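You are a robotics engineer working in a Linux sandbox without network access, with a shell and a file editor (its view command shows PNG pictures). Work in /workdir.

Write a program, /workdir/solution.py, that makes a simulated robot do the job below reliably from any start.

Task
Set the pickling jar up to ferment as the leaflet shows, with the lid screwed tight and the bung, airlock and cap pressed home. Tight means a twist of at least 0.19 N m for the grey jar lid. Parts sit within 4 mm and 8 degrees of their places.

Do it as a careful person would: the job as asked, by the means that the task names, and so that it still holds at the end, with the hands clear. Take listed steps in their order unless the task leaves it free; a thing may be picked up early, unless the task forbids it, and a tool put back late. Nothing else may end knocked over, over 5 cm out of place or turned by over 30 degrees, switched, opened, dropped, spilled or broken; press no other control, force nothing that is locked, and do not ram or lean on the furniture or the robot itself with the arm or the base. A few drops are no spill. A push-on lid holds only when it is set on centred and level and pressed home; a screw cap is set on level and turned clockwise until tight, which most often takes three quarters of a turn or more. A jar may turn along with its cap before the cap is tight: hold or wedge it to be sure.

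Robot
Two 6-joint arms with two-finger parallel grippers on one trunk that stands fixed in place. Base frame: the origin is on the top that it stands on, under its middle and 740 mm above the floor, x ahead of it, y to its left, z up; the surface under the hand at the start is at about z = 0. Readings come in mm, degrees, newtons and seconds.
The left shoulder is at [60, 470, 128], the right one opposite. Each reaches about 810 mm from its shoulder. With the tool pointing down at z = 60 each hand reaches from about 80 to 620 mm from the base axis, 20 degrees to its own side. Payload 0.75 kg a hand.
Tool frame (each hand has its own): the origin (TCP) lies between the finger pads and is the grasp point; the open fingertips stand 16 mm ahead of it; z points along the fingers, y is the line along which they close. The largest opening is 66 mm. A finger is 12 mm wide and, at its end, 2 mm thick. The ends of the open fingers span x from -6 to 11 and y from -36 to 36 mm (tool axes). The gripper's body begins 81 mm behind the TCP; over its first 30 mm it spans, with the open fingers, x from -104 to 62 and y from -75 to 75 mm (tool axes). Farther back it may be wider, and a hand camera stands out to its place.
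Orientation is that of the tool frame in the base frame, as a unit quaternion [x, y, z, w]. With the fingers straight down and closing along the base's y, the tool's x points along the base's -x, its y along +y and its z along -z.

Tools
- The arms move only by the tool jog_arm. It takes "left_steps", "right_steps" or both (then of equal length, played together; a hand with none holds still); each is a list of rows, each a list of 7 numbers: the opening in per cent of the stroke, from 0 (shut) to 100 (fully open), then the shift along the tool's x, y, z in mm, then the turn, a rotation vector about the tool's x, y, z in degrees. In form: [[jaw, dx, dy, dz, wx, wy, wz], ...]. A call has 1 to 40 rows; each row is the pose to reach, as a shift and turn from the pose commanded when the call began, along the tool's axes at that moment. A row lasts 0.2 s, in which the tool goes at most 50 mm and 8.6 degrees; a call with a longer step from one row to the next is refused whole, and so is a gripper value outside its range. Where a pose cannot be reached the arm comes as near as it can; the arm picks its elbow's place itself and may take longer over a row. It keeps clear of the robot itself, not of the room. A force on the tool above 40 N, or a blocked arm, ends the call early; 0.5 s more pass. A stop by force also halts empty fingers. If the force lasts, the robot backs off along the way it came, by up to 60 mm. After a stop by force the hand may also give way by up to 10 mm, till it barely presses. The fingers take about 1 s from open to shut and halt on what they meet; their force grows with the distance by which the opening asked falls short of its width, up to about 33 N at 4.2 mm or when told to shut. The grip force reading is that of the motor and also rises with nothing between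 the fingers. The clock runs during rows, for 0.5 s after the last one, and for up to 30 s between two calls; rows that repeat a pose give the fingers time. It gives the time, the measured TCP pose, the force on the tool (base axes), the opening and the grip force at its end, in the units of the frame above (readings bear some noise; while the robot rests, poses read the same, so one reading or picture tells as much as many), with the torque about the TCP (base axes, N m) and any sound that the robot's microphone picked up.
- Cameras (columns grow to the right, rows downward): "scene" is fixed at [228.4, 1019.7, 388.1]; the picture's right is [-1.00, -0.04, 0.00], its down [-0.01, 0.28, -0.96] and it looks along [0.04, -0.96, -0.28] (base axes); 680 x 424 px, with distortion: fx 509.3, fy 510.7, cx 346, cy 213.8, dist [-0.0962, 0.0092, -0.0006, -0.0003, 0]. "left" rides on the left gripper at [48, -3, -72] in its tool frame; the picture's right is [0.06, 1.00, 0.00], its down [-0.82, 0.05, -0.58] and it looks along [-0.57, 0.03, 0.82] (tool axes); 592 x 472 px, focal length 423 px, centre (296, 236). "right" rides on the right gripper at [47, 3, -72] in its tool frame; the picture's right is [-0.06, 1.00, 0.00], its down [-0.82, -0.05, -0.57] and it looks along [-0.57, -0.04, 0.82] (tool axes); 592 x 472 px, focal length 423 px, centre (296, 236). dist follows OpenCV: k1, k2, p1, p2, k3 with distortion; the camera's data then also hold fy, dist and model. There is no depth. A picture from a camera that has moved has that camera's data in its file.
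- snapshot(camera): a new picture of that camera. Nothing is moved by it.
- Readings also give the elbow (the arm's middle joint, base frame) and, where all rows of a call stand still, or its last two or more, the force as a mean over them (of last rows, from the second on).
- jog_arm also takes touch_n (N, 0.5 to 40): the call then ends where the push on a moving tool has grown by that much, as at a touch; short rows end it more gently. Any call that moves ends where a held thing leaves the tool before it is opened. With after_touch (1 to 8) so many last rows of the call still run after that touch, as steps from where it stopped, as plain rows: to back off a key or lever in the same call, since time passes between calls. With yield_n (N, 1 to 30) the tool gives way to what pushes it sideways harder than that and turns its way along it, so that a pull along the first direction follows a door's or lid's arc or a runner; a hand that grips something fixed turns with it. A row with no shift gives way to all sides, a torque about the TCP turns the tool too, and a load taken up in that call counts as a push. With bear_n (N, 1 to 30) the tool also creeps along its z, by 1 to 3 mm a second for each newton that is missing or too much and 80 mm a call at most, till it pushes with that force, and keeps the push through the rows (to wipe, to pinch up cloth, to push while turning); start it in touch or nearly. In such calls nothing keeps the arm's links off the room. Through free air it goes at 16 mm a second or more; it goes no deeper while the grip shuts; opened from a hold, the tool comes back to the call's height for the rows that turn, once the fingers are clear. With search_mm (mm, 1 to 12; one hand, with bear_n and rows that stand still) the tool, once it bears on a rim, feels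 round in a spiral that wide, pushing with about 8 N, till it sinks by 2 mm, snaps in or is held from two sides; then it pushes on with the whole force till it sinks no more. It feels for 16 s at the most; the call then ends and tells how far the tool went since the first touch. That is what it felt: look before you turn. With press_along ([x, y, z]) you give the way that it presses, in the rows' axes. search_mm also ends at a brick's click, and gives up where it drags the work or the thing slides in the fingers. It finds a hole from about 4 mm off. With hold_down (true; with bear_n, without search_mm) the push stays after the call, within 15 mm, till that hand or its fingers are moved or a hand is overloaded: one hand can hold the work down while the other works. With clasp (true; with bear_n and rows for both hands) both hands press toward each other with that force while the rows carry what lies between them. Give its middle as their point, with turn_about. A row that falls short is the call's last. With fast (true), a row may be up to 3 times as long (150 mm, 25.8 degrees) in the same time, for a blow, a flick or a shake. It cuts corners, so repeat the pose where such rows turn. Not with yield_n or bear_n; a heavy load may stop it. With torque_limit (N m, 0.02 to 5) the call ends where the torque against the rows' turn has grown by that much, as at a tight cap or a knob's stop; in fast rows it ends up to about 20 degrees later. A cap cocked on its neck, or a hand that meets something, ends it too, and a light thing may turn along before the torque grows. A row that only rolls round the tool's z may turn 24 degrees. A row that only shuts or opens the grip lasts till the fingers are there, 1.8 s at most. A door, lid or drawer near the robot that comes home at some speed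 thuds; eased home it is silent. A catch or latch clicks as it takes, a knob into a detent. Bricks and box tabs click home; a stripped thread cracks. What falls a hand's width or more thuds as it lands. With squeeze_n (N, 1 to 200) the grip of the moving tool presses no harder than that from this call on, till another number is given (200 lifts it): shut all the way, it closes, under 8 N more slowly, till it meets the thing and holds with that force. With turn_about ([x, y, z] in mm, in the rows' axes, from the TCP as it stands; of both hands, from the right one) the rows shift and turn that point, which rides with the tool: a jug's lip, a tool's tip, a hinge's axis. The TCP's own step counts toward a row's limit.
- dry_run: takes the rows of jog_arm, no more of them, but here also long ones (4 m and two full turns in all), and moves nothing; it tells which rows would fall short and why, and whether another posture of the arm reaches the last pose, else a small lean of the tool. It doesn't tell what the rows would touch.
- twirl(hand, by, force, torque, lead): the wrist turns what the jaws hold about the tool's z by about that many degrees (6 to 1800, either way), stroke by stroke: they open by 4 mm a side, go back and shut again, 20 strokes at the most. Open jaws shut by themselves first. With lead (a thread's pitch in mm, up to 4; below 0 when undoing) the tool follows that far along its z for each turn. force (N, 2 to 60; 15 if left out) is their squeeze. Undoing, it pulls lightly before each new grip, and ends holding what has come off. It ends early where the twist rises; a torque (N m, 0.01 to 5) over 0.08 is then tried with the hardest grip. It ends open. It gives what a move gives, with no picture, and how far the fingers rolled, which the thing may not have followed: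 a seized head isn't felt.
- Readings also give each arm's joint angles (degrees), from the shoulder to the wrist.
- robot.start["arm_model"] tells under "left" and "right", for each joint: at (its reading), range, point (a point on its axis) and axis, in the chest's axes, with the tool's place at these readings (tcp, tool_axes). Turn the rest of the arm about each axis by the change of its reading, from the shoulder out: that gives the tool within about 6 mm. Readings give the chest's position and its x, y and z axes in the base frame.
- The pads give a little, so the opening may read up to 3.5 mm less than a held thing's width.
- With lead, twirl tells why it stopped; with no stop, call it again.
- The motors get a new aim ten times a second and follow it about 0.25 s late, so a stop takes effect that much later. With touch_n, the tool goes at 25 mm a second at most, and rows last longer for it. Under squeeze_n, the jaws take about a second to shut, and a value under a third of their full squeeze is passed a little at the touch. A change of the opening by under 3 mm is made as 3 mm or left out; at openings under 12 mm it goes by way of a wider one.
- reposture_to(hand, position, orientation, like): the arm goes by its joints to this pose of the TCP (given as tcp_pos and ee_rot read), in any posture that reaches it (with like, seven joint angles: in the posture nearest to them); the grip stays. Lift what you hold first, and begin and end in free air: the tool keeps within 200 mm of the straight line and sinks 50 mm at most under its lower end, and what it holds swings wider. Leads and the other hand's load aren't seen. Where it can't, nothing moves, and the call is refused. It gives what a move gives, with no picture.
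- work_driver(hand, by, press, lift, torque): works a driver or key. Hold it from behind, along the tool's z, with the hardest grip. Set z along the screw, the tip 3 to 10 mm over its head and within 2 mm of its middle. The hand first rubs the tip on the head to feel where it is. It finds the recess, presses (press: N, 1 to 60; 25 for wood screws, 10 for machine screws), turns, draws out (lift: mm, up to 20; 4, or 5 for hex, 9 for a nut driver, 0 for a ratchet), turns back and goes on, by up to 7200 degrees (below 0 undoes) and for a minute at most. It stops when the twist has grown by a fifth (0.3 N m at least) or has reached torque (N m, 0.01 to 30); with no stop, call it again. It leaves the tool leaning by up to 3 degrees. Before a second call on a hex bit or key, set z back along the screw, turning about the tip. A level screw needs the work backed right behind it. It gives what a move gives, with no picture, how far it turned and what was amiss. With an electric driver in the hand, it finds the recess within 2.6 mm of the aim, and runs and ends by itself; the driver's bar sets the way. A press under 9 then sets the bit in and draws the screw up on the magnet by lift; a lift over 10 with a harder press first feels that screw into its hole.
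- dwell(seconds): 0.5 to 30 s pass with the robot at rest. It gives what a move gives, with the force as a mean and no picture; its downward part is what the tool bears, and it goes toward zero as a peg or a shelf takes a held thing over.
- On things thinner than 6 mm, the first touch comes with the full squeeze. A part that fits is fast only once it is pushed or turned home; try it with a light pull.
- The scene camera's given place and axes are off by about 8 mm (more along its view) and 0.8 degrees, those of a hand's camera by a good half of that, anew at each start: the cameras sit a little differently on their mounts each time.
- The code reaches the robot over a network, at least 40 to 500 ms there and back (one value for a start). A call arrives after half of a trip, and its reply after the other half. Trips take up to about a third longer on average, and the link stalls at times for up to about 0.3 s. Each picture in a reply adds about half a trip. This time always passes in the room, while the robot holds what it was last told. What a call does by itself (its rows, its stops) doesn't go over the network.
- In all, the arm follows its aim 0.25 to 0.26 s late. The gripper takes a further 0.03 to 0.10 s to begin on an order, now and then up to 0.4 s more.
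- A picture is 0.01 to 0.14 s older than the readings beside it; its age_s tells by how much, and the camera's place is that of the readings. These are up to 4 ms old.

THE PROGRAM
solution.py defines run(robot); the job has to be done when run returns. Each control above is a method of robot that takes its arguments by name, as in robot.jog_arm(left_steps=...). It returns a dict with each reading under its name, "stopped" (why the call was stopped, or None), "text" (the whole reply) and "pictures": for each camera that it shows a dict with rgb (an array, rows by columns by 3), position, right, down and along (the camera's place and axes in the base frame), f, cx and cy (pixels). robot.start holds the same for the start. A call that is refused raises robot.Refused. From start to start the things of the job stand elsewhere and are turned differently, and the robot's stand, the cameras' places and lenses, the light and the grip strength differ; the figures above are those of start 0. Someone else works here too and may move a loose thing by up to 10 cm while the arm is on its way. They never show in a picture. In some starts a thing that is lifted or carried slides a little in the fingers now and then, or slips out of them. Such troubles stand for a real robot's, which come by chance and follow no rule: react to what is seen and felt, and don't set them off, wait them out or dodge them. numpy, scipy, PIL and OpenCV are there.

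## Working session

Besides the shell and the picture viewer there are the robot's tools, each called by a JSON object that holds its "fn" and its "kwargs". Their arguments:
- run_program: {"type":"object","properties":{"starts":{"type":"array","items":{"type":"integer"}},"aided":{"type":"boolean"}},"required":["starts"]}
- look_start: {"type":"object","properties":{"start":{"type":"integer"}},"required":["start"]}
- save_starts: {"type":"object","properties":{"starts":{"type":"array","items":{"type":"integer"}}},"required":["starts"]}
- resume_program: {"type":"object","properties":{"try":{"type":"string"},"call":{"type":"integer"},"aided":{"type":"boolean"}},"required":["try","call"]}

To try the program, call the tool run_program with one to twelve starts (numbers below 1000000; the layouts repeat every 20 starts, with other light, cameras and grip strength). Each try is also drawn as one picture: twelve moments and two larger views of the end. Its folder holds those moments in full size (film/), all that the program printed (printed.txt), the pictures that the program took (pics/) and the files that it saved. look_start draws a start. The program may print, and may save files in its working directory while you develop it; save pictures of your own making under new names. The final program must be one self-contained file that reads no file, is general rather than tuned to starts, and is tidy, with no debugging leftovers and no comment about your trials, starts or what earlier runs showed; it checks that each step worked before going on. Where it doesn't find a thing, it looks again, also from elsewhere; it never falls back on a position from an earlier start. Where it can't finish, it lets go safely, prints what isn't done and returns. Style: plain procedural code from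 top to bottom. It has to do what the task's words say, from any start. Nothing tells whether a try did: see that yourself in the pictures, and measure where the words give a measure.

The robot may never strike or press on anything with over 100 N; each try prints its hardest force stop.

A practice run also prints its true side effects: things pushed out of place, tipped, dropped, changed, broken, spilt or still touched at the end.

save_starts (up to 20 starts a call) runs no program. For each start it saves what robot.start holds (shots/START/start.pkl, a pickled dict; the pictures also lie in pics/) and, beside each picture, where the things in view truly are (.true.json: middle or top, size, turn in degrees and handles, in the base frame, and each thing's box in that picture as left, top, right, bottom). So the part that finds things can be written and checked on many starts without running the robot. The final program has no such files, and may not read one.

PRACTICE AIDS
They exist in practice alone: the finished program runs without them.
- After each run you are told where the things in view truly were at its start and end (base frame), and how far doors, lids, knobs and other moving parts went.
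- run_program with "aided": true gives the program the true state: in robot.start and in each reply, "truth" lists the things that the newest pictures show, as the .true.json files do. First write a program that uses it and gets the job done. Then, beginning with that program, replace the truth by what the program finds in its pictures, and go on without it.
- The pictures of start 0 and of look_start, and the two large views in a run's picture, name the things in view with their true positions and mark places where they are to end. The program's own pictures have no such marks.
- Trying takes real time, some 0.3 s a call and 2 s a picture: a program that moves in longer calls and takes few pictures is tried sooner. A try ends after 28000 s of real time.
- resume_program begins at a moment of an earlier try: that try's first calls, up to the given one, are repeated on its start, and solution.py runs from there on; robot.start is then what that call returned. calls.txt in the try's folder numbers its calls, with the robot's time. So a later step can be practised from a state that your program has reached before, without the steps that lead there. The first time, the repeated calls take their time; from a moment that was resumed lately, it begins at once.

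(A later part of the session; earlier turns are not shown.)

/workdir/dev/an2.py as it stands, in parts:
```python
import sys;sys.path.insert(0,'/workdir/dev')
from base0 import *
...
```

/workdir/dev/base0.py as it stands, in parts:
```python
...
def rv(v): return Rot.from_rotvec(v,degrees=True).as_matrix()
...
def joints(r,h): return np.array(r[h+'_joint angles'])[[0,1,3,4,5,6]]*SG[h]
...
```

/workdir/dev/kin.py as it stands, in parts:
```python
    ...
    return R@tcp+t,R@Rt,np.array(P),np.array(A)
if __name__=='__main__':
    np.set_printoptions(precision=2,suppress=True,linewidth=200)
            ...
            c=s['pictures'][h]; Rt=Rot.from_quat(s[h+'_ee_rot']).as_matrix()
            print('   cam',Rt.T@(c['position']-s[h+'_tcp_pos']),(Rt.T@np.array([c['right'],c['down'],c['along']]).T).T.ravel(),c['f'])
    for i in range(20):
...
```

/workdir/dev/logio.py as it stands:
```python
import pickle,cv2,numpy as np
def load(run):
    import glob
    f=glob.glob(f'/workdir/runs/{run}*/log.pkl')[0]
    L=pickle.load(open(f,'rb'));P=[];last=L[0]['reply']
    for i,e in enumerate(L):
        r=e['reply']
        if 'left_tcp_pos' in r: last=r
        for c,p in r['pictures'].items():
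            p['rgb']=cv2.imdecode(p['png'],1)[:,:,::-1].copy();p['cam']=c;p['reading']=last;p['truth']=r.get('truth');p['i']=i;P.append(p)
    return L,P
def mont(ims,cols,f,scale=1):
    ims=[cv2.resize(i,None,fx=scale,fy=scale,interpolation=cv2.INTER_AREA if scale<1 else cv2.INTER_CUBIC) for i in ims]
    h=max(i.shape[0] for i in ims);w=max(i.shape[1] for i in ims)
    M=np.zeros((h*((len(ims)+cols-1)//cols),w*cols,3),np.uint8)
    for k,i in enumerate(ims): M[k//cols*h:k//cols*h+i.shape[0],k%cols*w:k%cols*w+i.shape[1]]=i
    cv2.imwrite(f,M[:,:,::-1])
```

View /workdir/tmp/a.png

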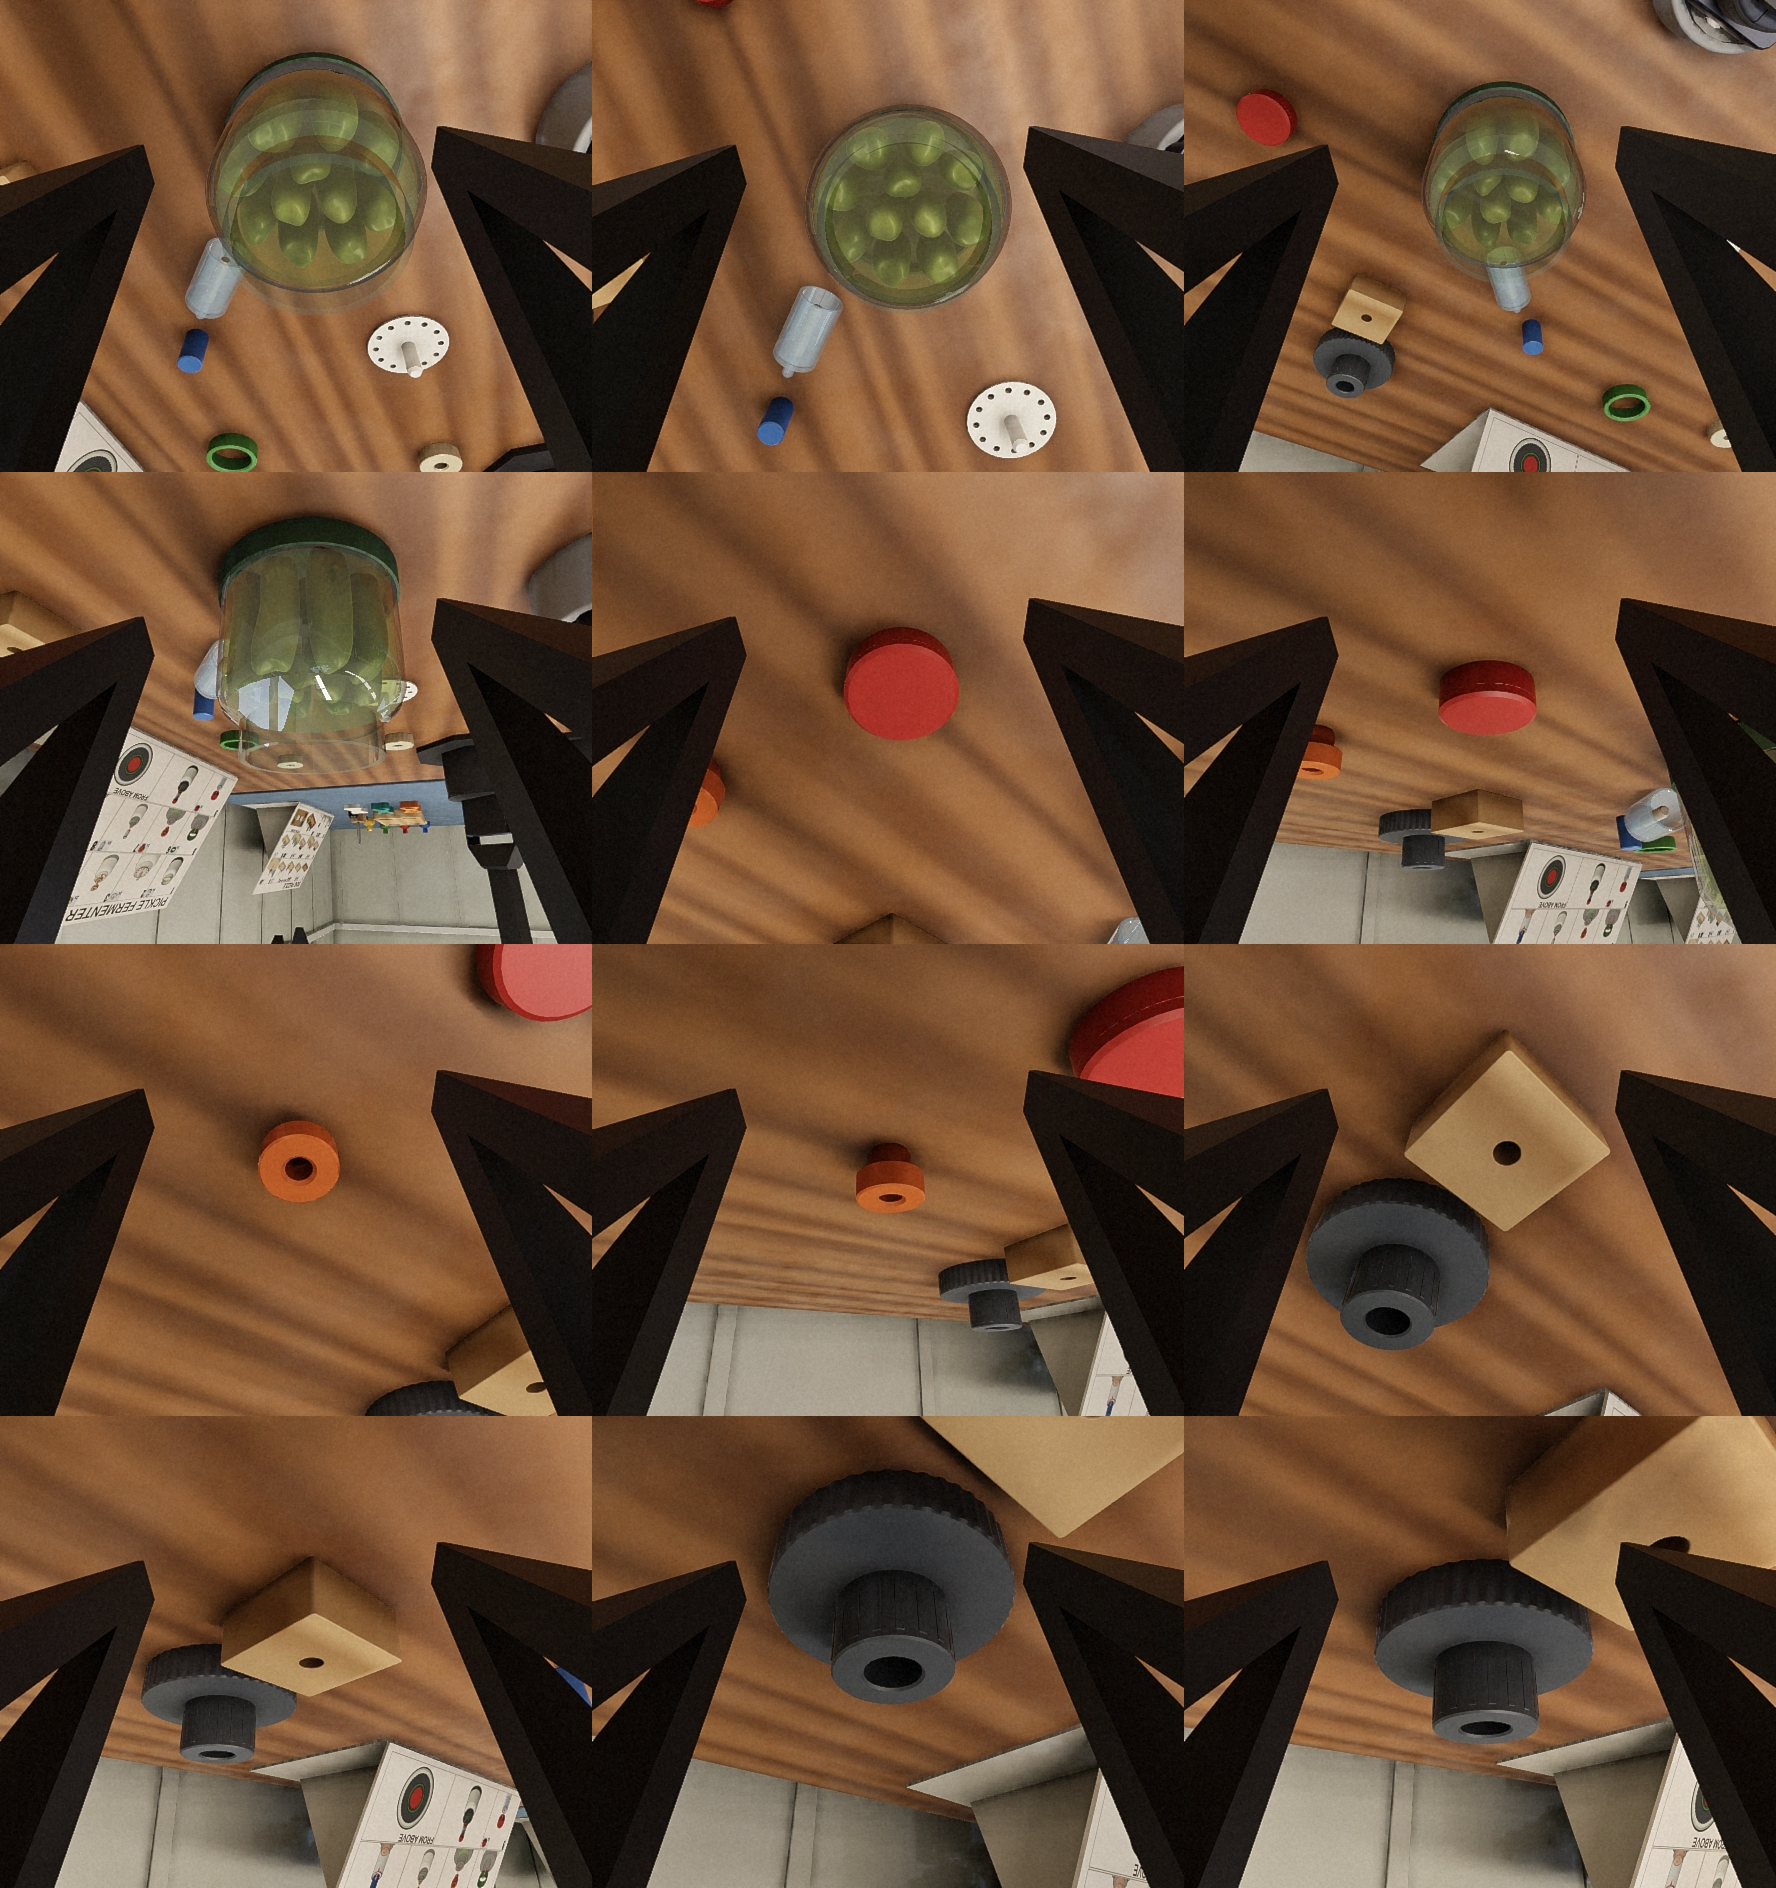

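View /workdir/tmp/b.png

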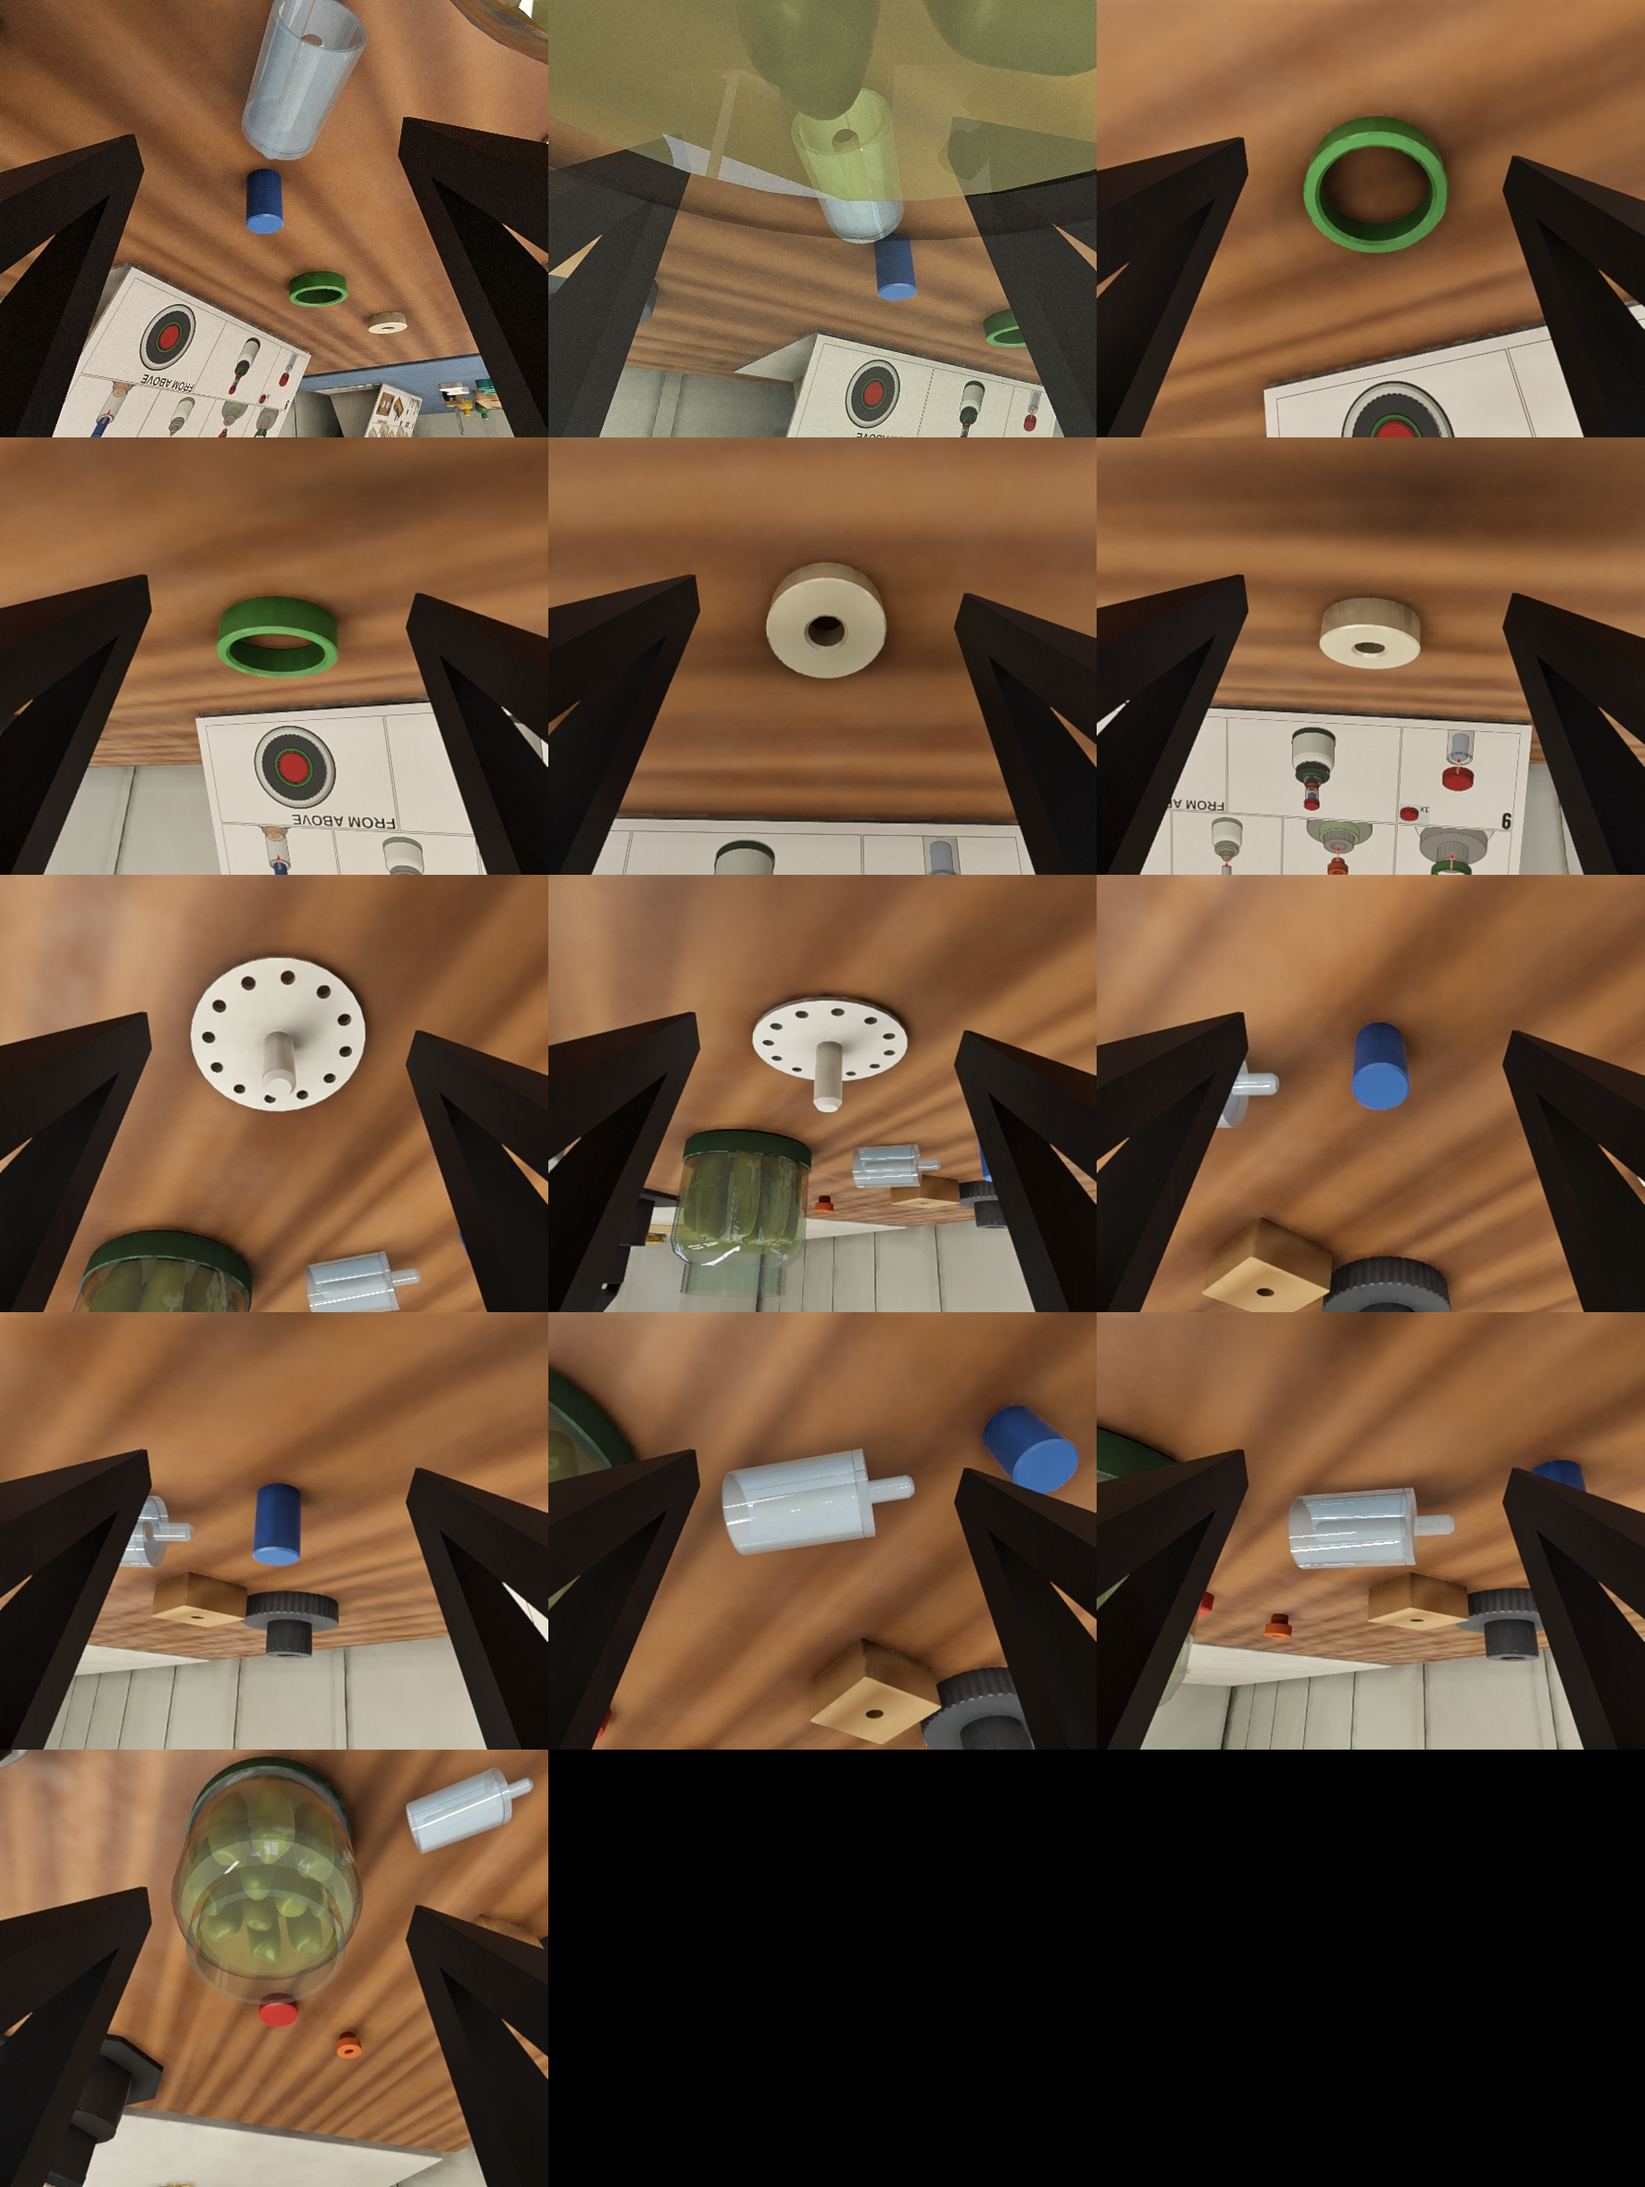

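```bash
cd /workdir; python3 -c "
import sys;sys.path.insert(0,'dev')
from logio import *
L,P=load('005');P=P[3:]
def c(i,x,y,w=75,h=62): return cv2.resize(P[i]['rgb'][y-h:y+h,x-w:x+w][::-1,::-1],(600,496),interpolation=cv2.INTER_CUBIC)
mont([c(5,303,225),c(7,298,230,60,50),c(6,298,218,60,50),c(15,300,215),c(17,295,210),c(19,300,195,90,75),c(23,297,232,100,83),c(21,297,228,60,50),c(10,300,215,130,108)],3,'tmp/a.png')
mont([cv2.convertScaleAbs(P[3]['rgb'][30:320,190:430][::-1,::-1],alpha=1.5),cv2.convertScaleAbs(P[0]['rgb'][40:330,195:435][::-1,::-1],alpha=1.5),cv2.convertScaleAbs(P[24]['rgb'][0:290,170:410][::-1,::-1],alpha=1.5)],3,'tmp/b.png',2.5)"
```

```text
(no output)
```

View /workdir/tmp/a.png

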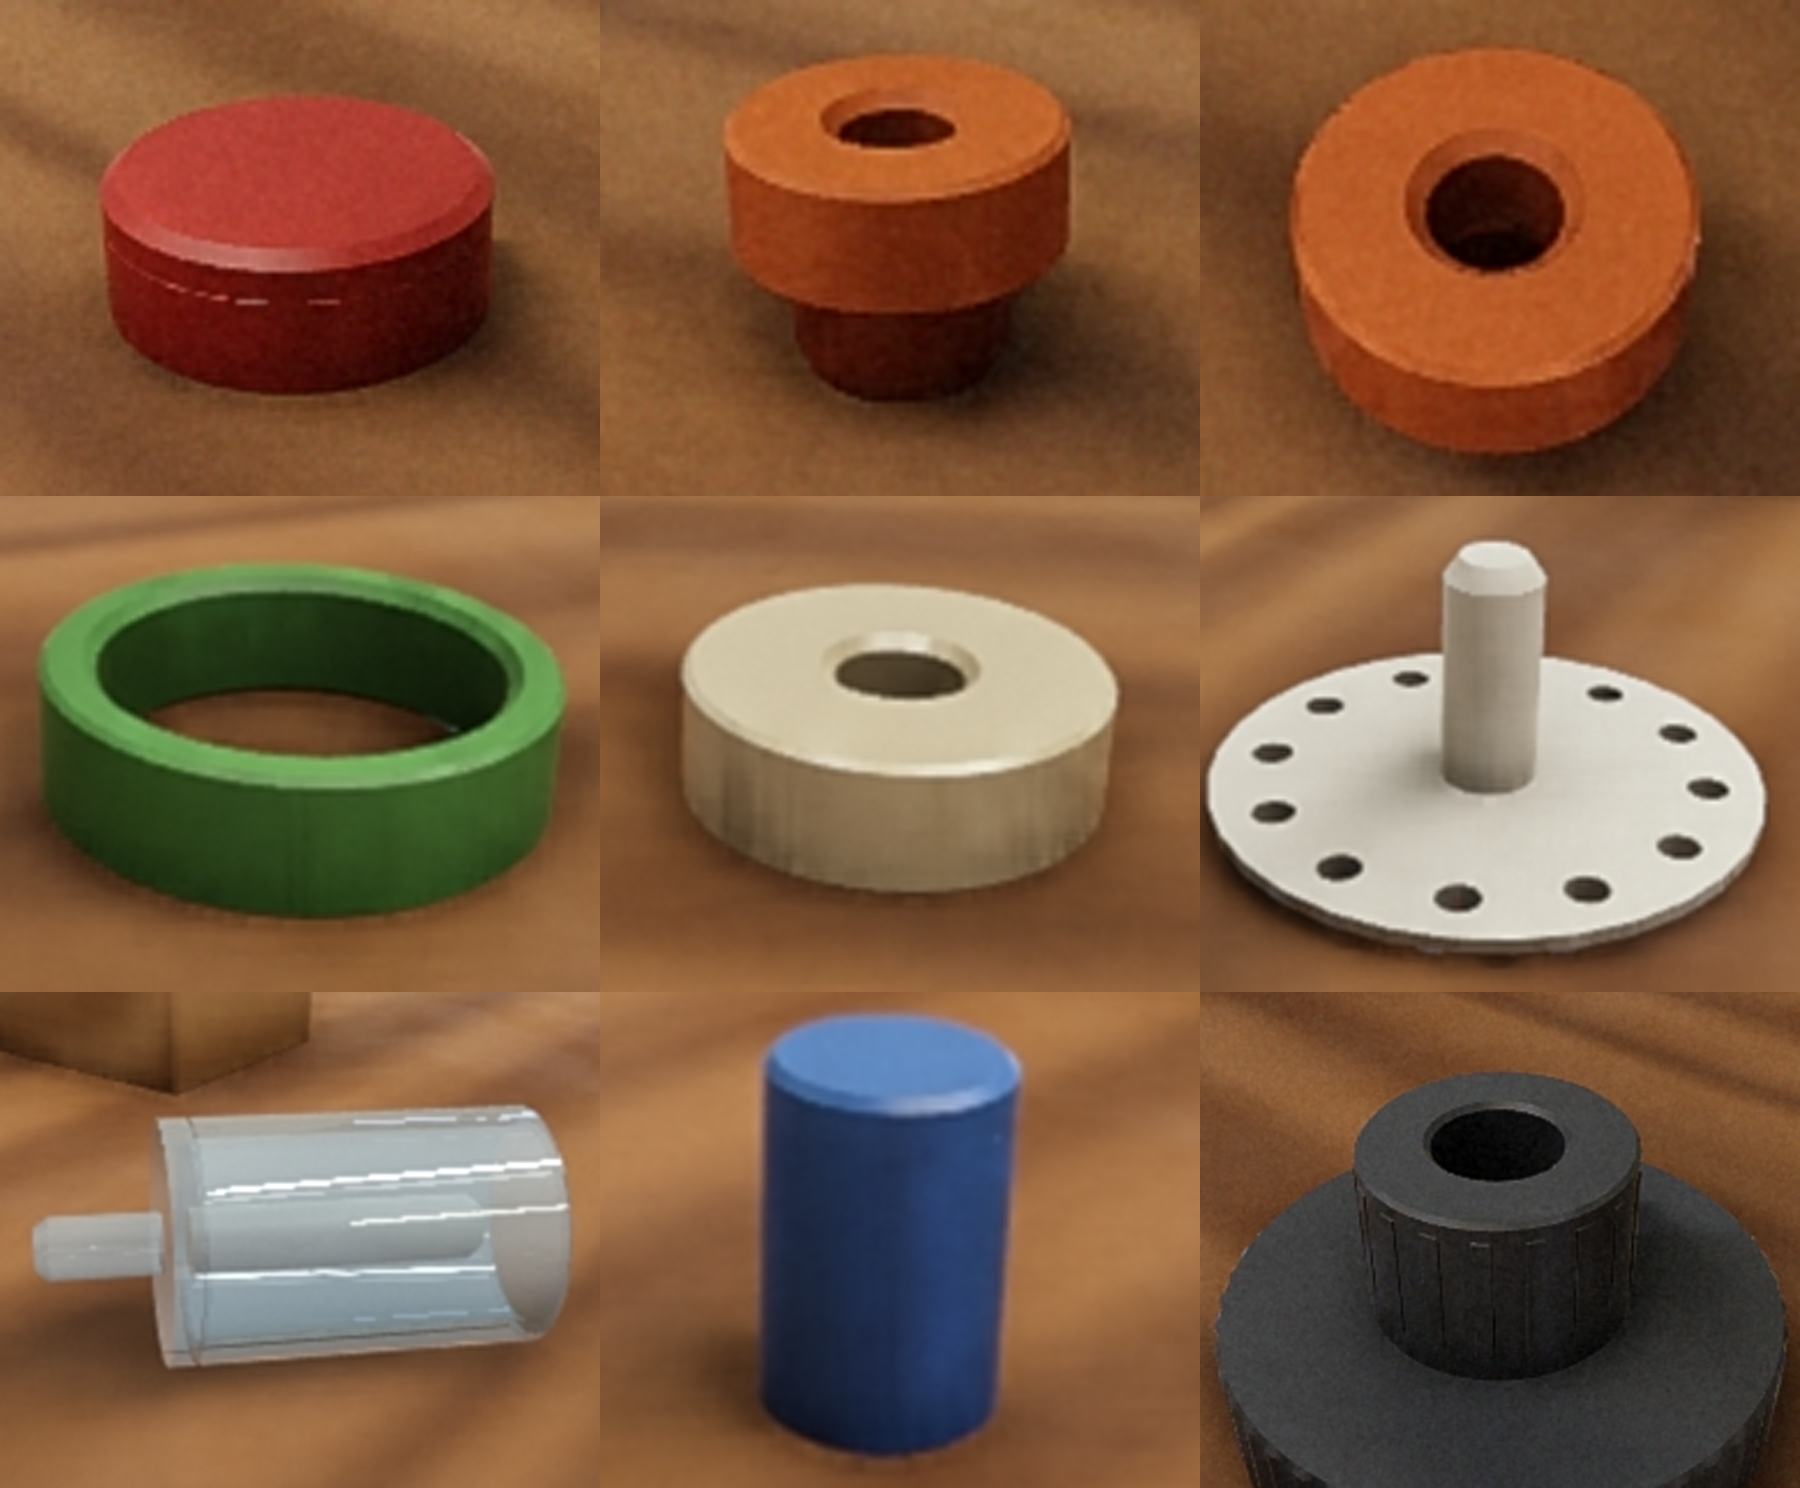

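View /workdir/tmp/b.png

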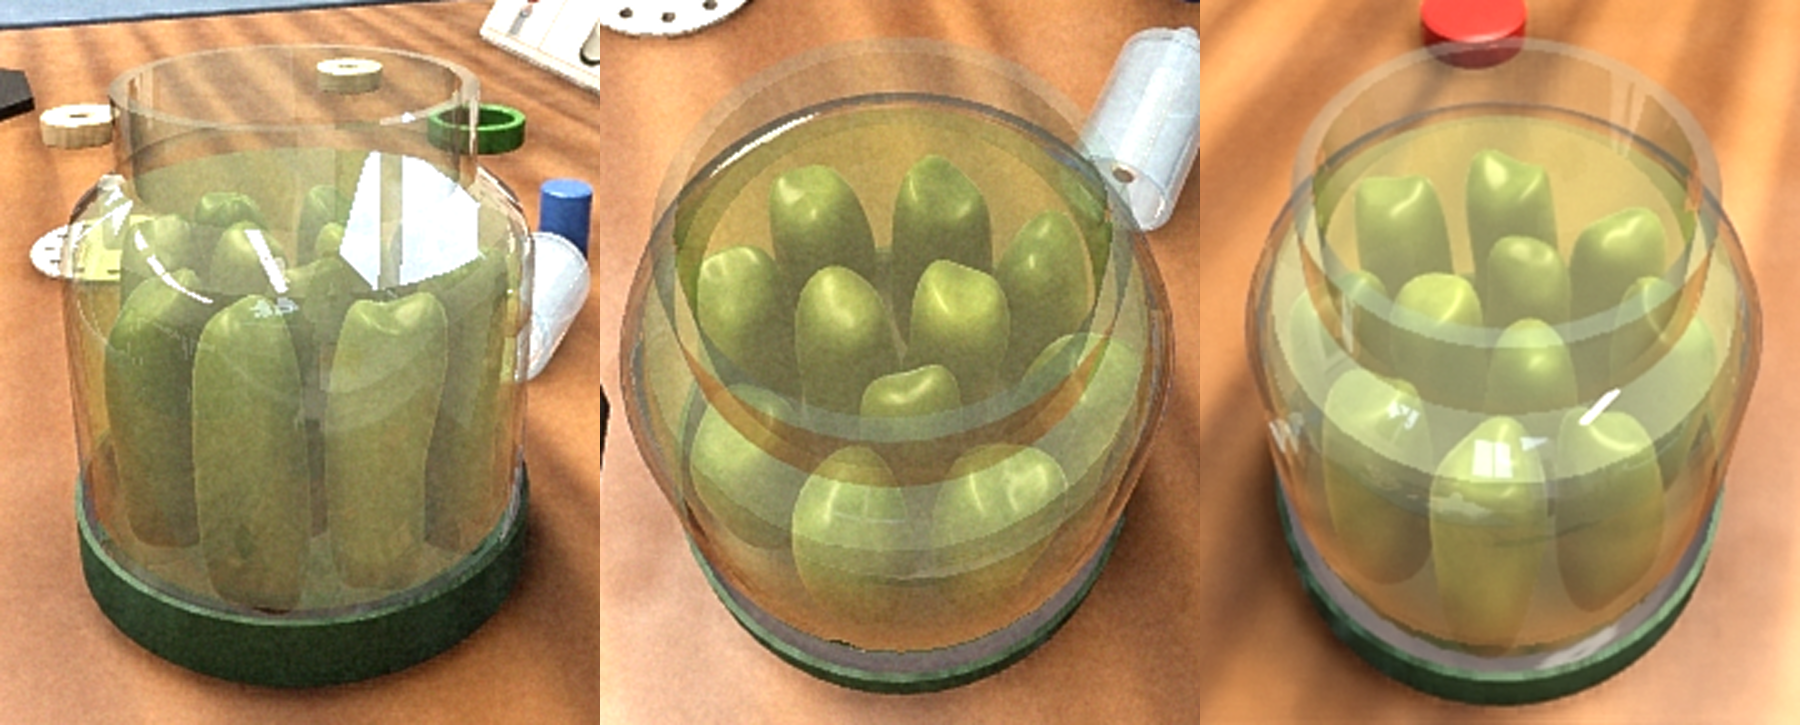

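```bash
cd /workdir; cat > dev/fit0.py <<'E'
import sys;sys.path.insert(0,'/workdir/dev')
from base0 import *
from logio import *
from scipy.optimize import least_squares
# outline: closed (r,z) polygon; rings: indices of the corners used as edges; walls: index pairs
SHAPES={
'cap':dict(o=[(0,16.5),(20,16.5),(22,14.5),(22,0),(18.3,0),(18.3,12),(0,12)],rings=[1,2,3],walls=[(2,3)]),
'bung':dict(o=[(7,24),(14.3,24),(15,23.3),(15,12),(10,12),(10,2.5),(7.5,0),(5,0),(5,22)],rings=[0,2,3,8],walls=[(2,3),(4,5)]),
'lid':dict(o=[(11,50),(20.2,50),(21,49.2),(21,20),(47.5,20),(47.5,0),(44,0),(44,16),(10,16),(10,49)],rings=[2,3,4,5,9],walls=[(2,3),(4,5)]),
'collar':dict(o=[(25,16),(28,16),(28.7,15.2),(28.7,0),(23.5,0),(23.5,14.5)],rings=[2,3,4,5],walls=[(2,3)]),
'weight':dict(o=[(9,15),(22.7,15),(23.5,14.2),(23.5,0),(7.3,0),(7.3,13.3)],rings=[2,3,5],walls=[(2,3)]),
'plate':dict(o=[(0,36),(4,36),(6,33),(6,3),(37.5,3),(37.5,0),(0,0)],rings=[1,2,3,4],walls=[(2,3)]),
'float':dict(o=[(0,34),(10,34),(11,33),(11,0),(0,0)],rings=[2,3],walls=[(2,3)]),
'airlock':dict(o=[(0,74),(18,74),(18,20),(5,20),(5,2),(3,0),(0,0)],rings=[1,2,5],walls=[(1,2),(3,4)]),
'jar':dict(o=[(0,126),(43,126),(43,104),(57,86),(57,15),(60,15),(60,0),(0,0)],rings=[1,5,6],walls=[(1,2),(3,4),(5,6)]),
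}
def raster(o):
    m=np.zeros((1400,700),np.uint8);cv2.fillPoly(m,[np.round(np.array(o)*10).astype(np.int32)],1)
    m[:,:3]=m[:,3:4]
    return cv2.erode(np.pad(m,((3,0),(0,0))),np.ones((3,3),np.uint8),borderType=cv2.BORDER_REPLICATE)[3:]
def inside(S,o,a,X):
    if 'm' not in S: S['m']=raster(S['o'])
    d=X-o;z=d@a;r=np.sqrt(np.maximum((d*d).sum(-1)-z*z,0))
    ok=(z>0)&(z<139)&(r<69)
    return ok&(S['m'][np.clip(z*10,0,1399).astype(int),np.clip(r*10,0,699).astype(int)]>0)
STEP=np.r_[0.8,1.5,np.arange(2.5,40,1.5),np.arange(40,200,4)]
def contour(S,o,a,C,f=423.):
    """returns list of (i,j,t,dirvec,tangent)"""
    d=C-o;hh=d@a;e1=d-hh*a;rho=np.linalg.norm(e1);e1=e1/rho;e2=np.cross(a,e1);O=np.array(S['o'],float)
    px=f/np.linalg.norm(d)
    I=[];J=[];T=[];U=[];G=[]
    for i in S['rings']:
        n=int(np.clip(O[i,0]*px*1.5,16,120));ph=(np.arange(n)+.5)*2*np.pi/n
        u=np.outer(np.cos(ph),e1)+np.outer(np.sin(ph),e2)
        I+=[i]*n;J+=[i]*n;T+=[0]*n;U+=list(u);G+=list(np.cross(a,u))
    for i,j in S['walls']:
        c=O[i,0]/rho
        if c>=.95: continue
        n=int(np.clip(abs(O[i,1]-O[j,1])*px*rho/np.linalg.norm(d)/4,2,30))
        for s in(1,-1):
            u=c*e1+s*np.sqrt(1-c*c)*e2
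            I+=[i]*n;J+=[j]*n;T+=list((np.arange(n)+.5)/n);U+=[u]*n;G+=[a]*n
    return np.array(I),np.array(J),np.array(T),np.array(U),np.array(G)
def pts(O,o,a,I,J,T,U):
    rz=O[I]*(1-T[:,None])+O[J]*T[:,None]
    return o+U*rz[:,:1]+a*rz[:,1:]
def proj(cam,X):
    Y=(X-cam[0])@cam[1];return Y[:,:2]/Y[:,2:]*423.1+[295.5,235.5]
def visible(X,C,things):
    d=C-X;d/=np.linalg.norm(d,axis=1)[:,None];Z=X[:,None]+d[:,None]*STEP[None,:,None];v=np.ones(len(X),bool)
    for k,o,a in things: v&=~inside(SHAPES[k],o,a,Z).any(1)
    return v
def prep(p):
    im=cv2.GaussianBlur(p['rgb'].astype(np.float32),(0,0),0.7)
    p['im']=np.sqrt(im+8)*16
    m=np.zeros(im.shape[:2],np.uint8)
    for poly in FING[p['cam']]: cv2.fillPoly(m,[np.array(poly,np.int32)],1)
    p['mask']=cv2.dilate(m,np.ones((13,13),np.uint8))
FING={'right':[[(0,185),(145,144),(154,182),(55,472),(0,472)],[(592,155),(438,126),(431,167),(556,472),(592,472)]],
      'left':[[(0,183),(159,148),(164,187),(46,472),(0,472)],[(592,208),(450,168),(438,205),(530,472),(592,472)]]}
def edges(p,u,n,w):
    t=np.arange(-w-1,w+1.01,.5);tg=np.c_[-n[:,1],n[:,0]];v=0
    for s in(-1,0,1):
        xy=(u[:,None]+n[:,None]*t[None,:,None]+s*tg[:,None]).astype(np.float32)
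        v=v+cv2.remap(p['im'],xy[...,0],xy[...,1],cv2.INTER_LINEAR,borderMode=cv2.BORDER_REPLICATE)/3
    g=np.linalg.norm(v[:,2:]-v[:,:-2],axis=2);t=t[1:-1]
    pk=(g[:,1:-1]>=g[:,:-2])&(g[:,1:-1]>g[:,2:])
    sc=g[:,1:-1]*pk*np.exp(-.5*(t[1:-1]/w)**2*1.5);k=sc.argmax(1)+1;i=np.arange(len(u))
    a,b,c=g[i,k-1],g[i,k],g[i,k+1]
    off=t[k]+.25*(a-c)/np.minimum(a-2*b+c,-1e-6)
    return off,np.where(sc.max(1)>0,b,0)
def measure(p,cam,things,w,only=None):
    out=[]
    for ti,(k,o,a) in enumerate(things):
        if ((o-cam[0])@cam[1])[2]<40: continue
        S=SHAPES[k];I,J,T,U,G=contour(S,o,a,cam[0]);X=pts(np.array(S['o'],float),o,a,I,J,T,U)
        u=proj(cam,X);ok=(u[:,0]>4)&(u[:,0]<587)&(u[:,1]>4)&(u[:,1]<467)
        if ok.sum()<10: continue
        ok[ok]=p['mask'][u[ok,1].astype(int),u[ok,0].astype(int)]==0
        ok[ok]=visible(X[ok],cam[0],things)
        if ok.sum()<10: continue
        I,J,T,U,G,X,u=[z[ok] for z in(I,J,T,U,G,X,u)]
        tg=proj(cam,X+G*.1)-u;tg/=np.linalg.norm(tg,axis=1)[:,None];n=np.c_[-tg[:,1],tg[:,0]]
        off,g=edges(p,u,n,w)
        out.append(dict(ti=ti,k=k,I=I,J=J,T=T,U=U,n=n,um=u+n*off[:,None],w=np.clip((g-2)/10,0,1),u=u,off=off))
    return out
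def things_of(truth):
    out=[]
    for t in truth:
        k=t['name'].split()[-1]
        if k=='leaflet': continue
        c=np.array(t['centre'],float)
        if k=='airlock':
            y=np.radians(t['yaw']-90);a=np.array([np.cos(y),np.sin(y),0]);out.append((k,np.r_[c[:2],18]-37*a,a))
        else: out.append((k,np.r_[c[:2],0],np.array([0,0,1.])))
    return out
def readcam(p): return np.array(p['position']),Rot.from_matrix(np.array([p['right'],p['down'],p['along']]).T).as_matrix()
def movecam(cam,x): return cam[0]+x[:3],rv(x[3:6])@cam[1]
def boxfit(p):
    th=things_of(p['truth']);B=[t.get('box') for t in p['truth'] if t['name']!='leaflet'];c0=readcam(p)
    ph=np.linspace(0,2*np.pi,60);D=[]
    for (k,o,a),b in zip(th,B):
        if b is None: continue
        e1=np.cross(a,[.3,.5,.1]);e1/=np.linalg.norm(e1);u=np.outer(np.cos(ph),e1)+np.outer(np.sin(ph),np.cross(a,e1))
        X=np.concatenate([o+u*r+a*z for r,z in SHAPES[k]['o']]);b=np.array(b,float)
        D.append((X,b,np.array([b[0]>0,b[1]>0,b[2]<591,b[3]<471]).all()))
    def res(x):
        c=movecam(c0,x);r=[x[:3]/10,x[3:]/3]
        for X,b,m in D:
            u=proj(c,X)+.5;r.append((np.r_[u.min(0),u.max(0)]-b)*m/1.5)
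        return np.concatenate(r)
    s=least_squares(res,np.zeros(6),loss='soft_l1');return movecam(c0,s.x),s.x,np.abs(s.fun[6:]).max() if len(D) else 0,sum(d[2] for d in D)
def draw(p,M,sc=2):
    im=cv2.resize(p['rgb'],None,fx=sc,fy=sc,interpolation=cv2.INTER_CUBIC)
    for m in M:
        for u,w in zip(m['u'],m['w']): cv2.circle(im,tuple(np.round((u+.5)*sc-.5).astype(int)),1,(0,255,255) if w>.3 else (255,0,255),-1)
    return im
if __name__=='__main__':
    L,P=load('005');ims=[]
    for i,p in enumerate(P):
        if p['cam']=='scene' or not p['truth']: continue
        prep(p);c,x,e,n=boxfit(p);print(i-3,p['cam'],x,round(e,1),n,joints(p['reading'],p['cam']))
        if i-3 in(0,3,8,20): ims.append(draw(p,measure(p,c,things_of(p['truth']),3),1.5))
    mont(ims,2,'tmp/a.png')
E
python3 dev/fit0.py
```

```text
-2 right [0. 0. 0. 0. 0. 0.] 0 0 [ 61.1  24.4  47.8   0.1 108.7  61. ]
-1 left [0. 0. 0. 0. 0. 0.] 0 0 [-38.1  -2.5  83.9  -0.   99.3 -38. ]
0 right [0. 0. 0. 0. 0. 0.] 0 0 [72.2  3.1 89.9 -0.1 87.9  0.7]
1 right [0. 0. 0. 0. 0. 0.] 0 0 [ 72.1  23.6  58.3   0.  117.6   0.2]
2 right [0. 0. 0. 0. 0. 0.] 0 0 [ 83.2   1.3  79.6   0.1 100.   51. ]
3 right [0. 0. 0. 0. 0. 0.] 0 0 [ 72.8 -36.9 144.2  -1.3  36.7   1.4]
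4 right [0. 0. 0. 0. 0. 0.] 0 0 [ 47.7 -10.1 131.9   0.5  57.1  -0.3]
5 right [0. 0. 0. 0. 0. 0.] 0 0 [ 48.3 -36.5 162.5   0.   23.8   0.4]
6 right [0. 0. 0. 0. 0. 0.] 0 0 [ 32.8   0.2 119.5   0.7  59.3  -0.5]
7 right [0. 0. 0. 0. 0. 0.] 0 0 [ 32.6 -20.8 152.3   1.9  18.9  -1.6]
8 right [0. 0. 0. 0. 0. 0.] 0 0 [45.9 26.4 77.1  0.2 75.9 -0.4]
9 right [0. 0. 0. 0. 0. 0.] 0 0 [ 46.3   4.9 120.9   0.3  25.4   0.1]
10 right [0. 0. 0. 0. 0. 0.] 0 0 [41.2 27.6 82.2  0.5 49.7 -0.1]
11 right [0. 0. 0. 0. 0. 0.] 0 0 [ 41.3  19.4 101.9   0.5  30.2  -0.2]
12 right [0. 0. 0. 0. 0. 0.] 0 0 [62.9 16.4 96.3  0.7 42.1  1.6]
13 right [0. 0. 0. 0. 0. 0.] 0 0 [ 71.7  20.9  94.  -16.8  49.9  48.5]
14 left [0. 0. 0. 0. 0. 0.] 0 0 [-31.5   7.9 110.2  -0.1  61.3  -0.2]
15 left [0. 0. 0. 0. 0. 0.] 0 0 [-31.3 -11.6 145.4  -0.6  16.8   0.4]
16 left [0. 0. 0. 0. 0. 0.] 0 0 [ -9.   -5.  126.6  -0.7  57.5   0.4]
17 left [0. 0. 0. 0. 0. 0.] 0 0 [ -8.8 -28.7 158.6  -1.3  20.5   1.1]
18 left [0. 0. 0. 0. 0. 0.] 0 0 [-69.8  -5.4 125.5   0.6  59.1  -0.3]
19 left [0. 0. 0. 0. 0. 0.] 0 0 [-70.2 -29.8 157.1   1.9  22.9  -1.9]
20 left [0. 0. 0. 0. 0. 0.] 0 0 [-52.6  21.7  88.1   0.1  69.6  -0.2]
21 left [0. 0. 0. 0. 0. 0.] 0 0 [-52.2   2.2 128.    0.2  20.7   0.2]
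22 left [0. 0. 0. 0. 0. 0.] 0 0 [-61.2  25.6  81.4   0.4  72.4  -0. ]
23 left [0. 0. 0. 0. 0. 0.] 0 0 [-61.3   5.8 122.9   1.3  22.6  -1. ]
24 left [0. 0. 0. 0. 0. 0.] 0 0 [-76.1  10.7  79.1   0.8  80.3  -0.4]
```

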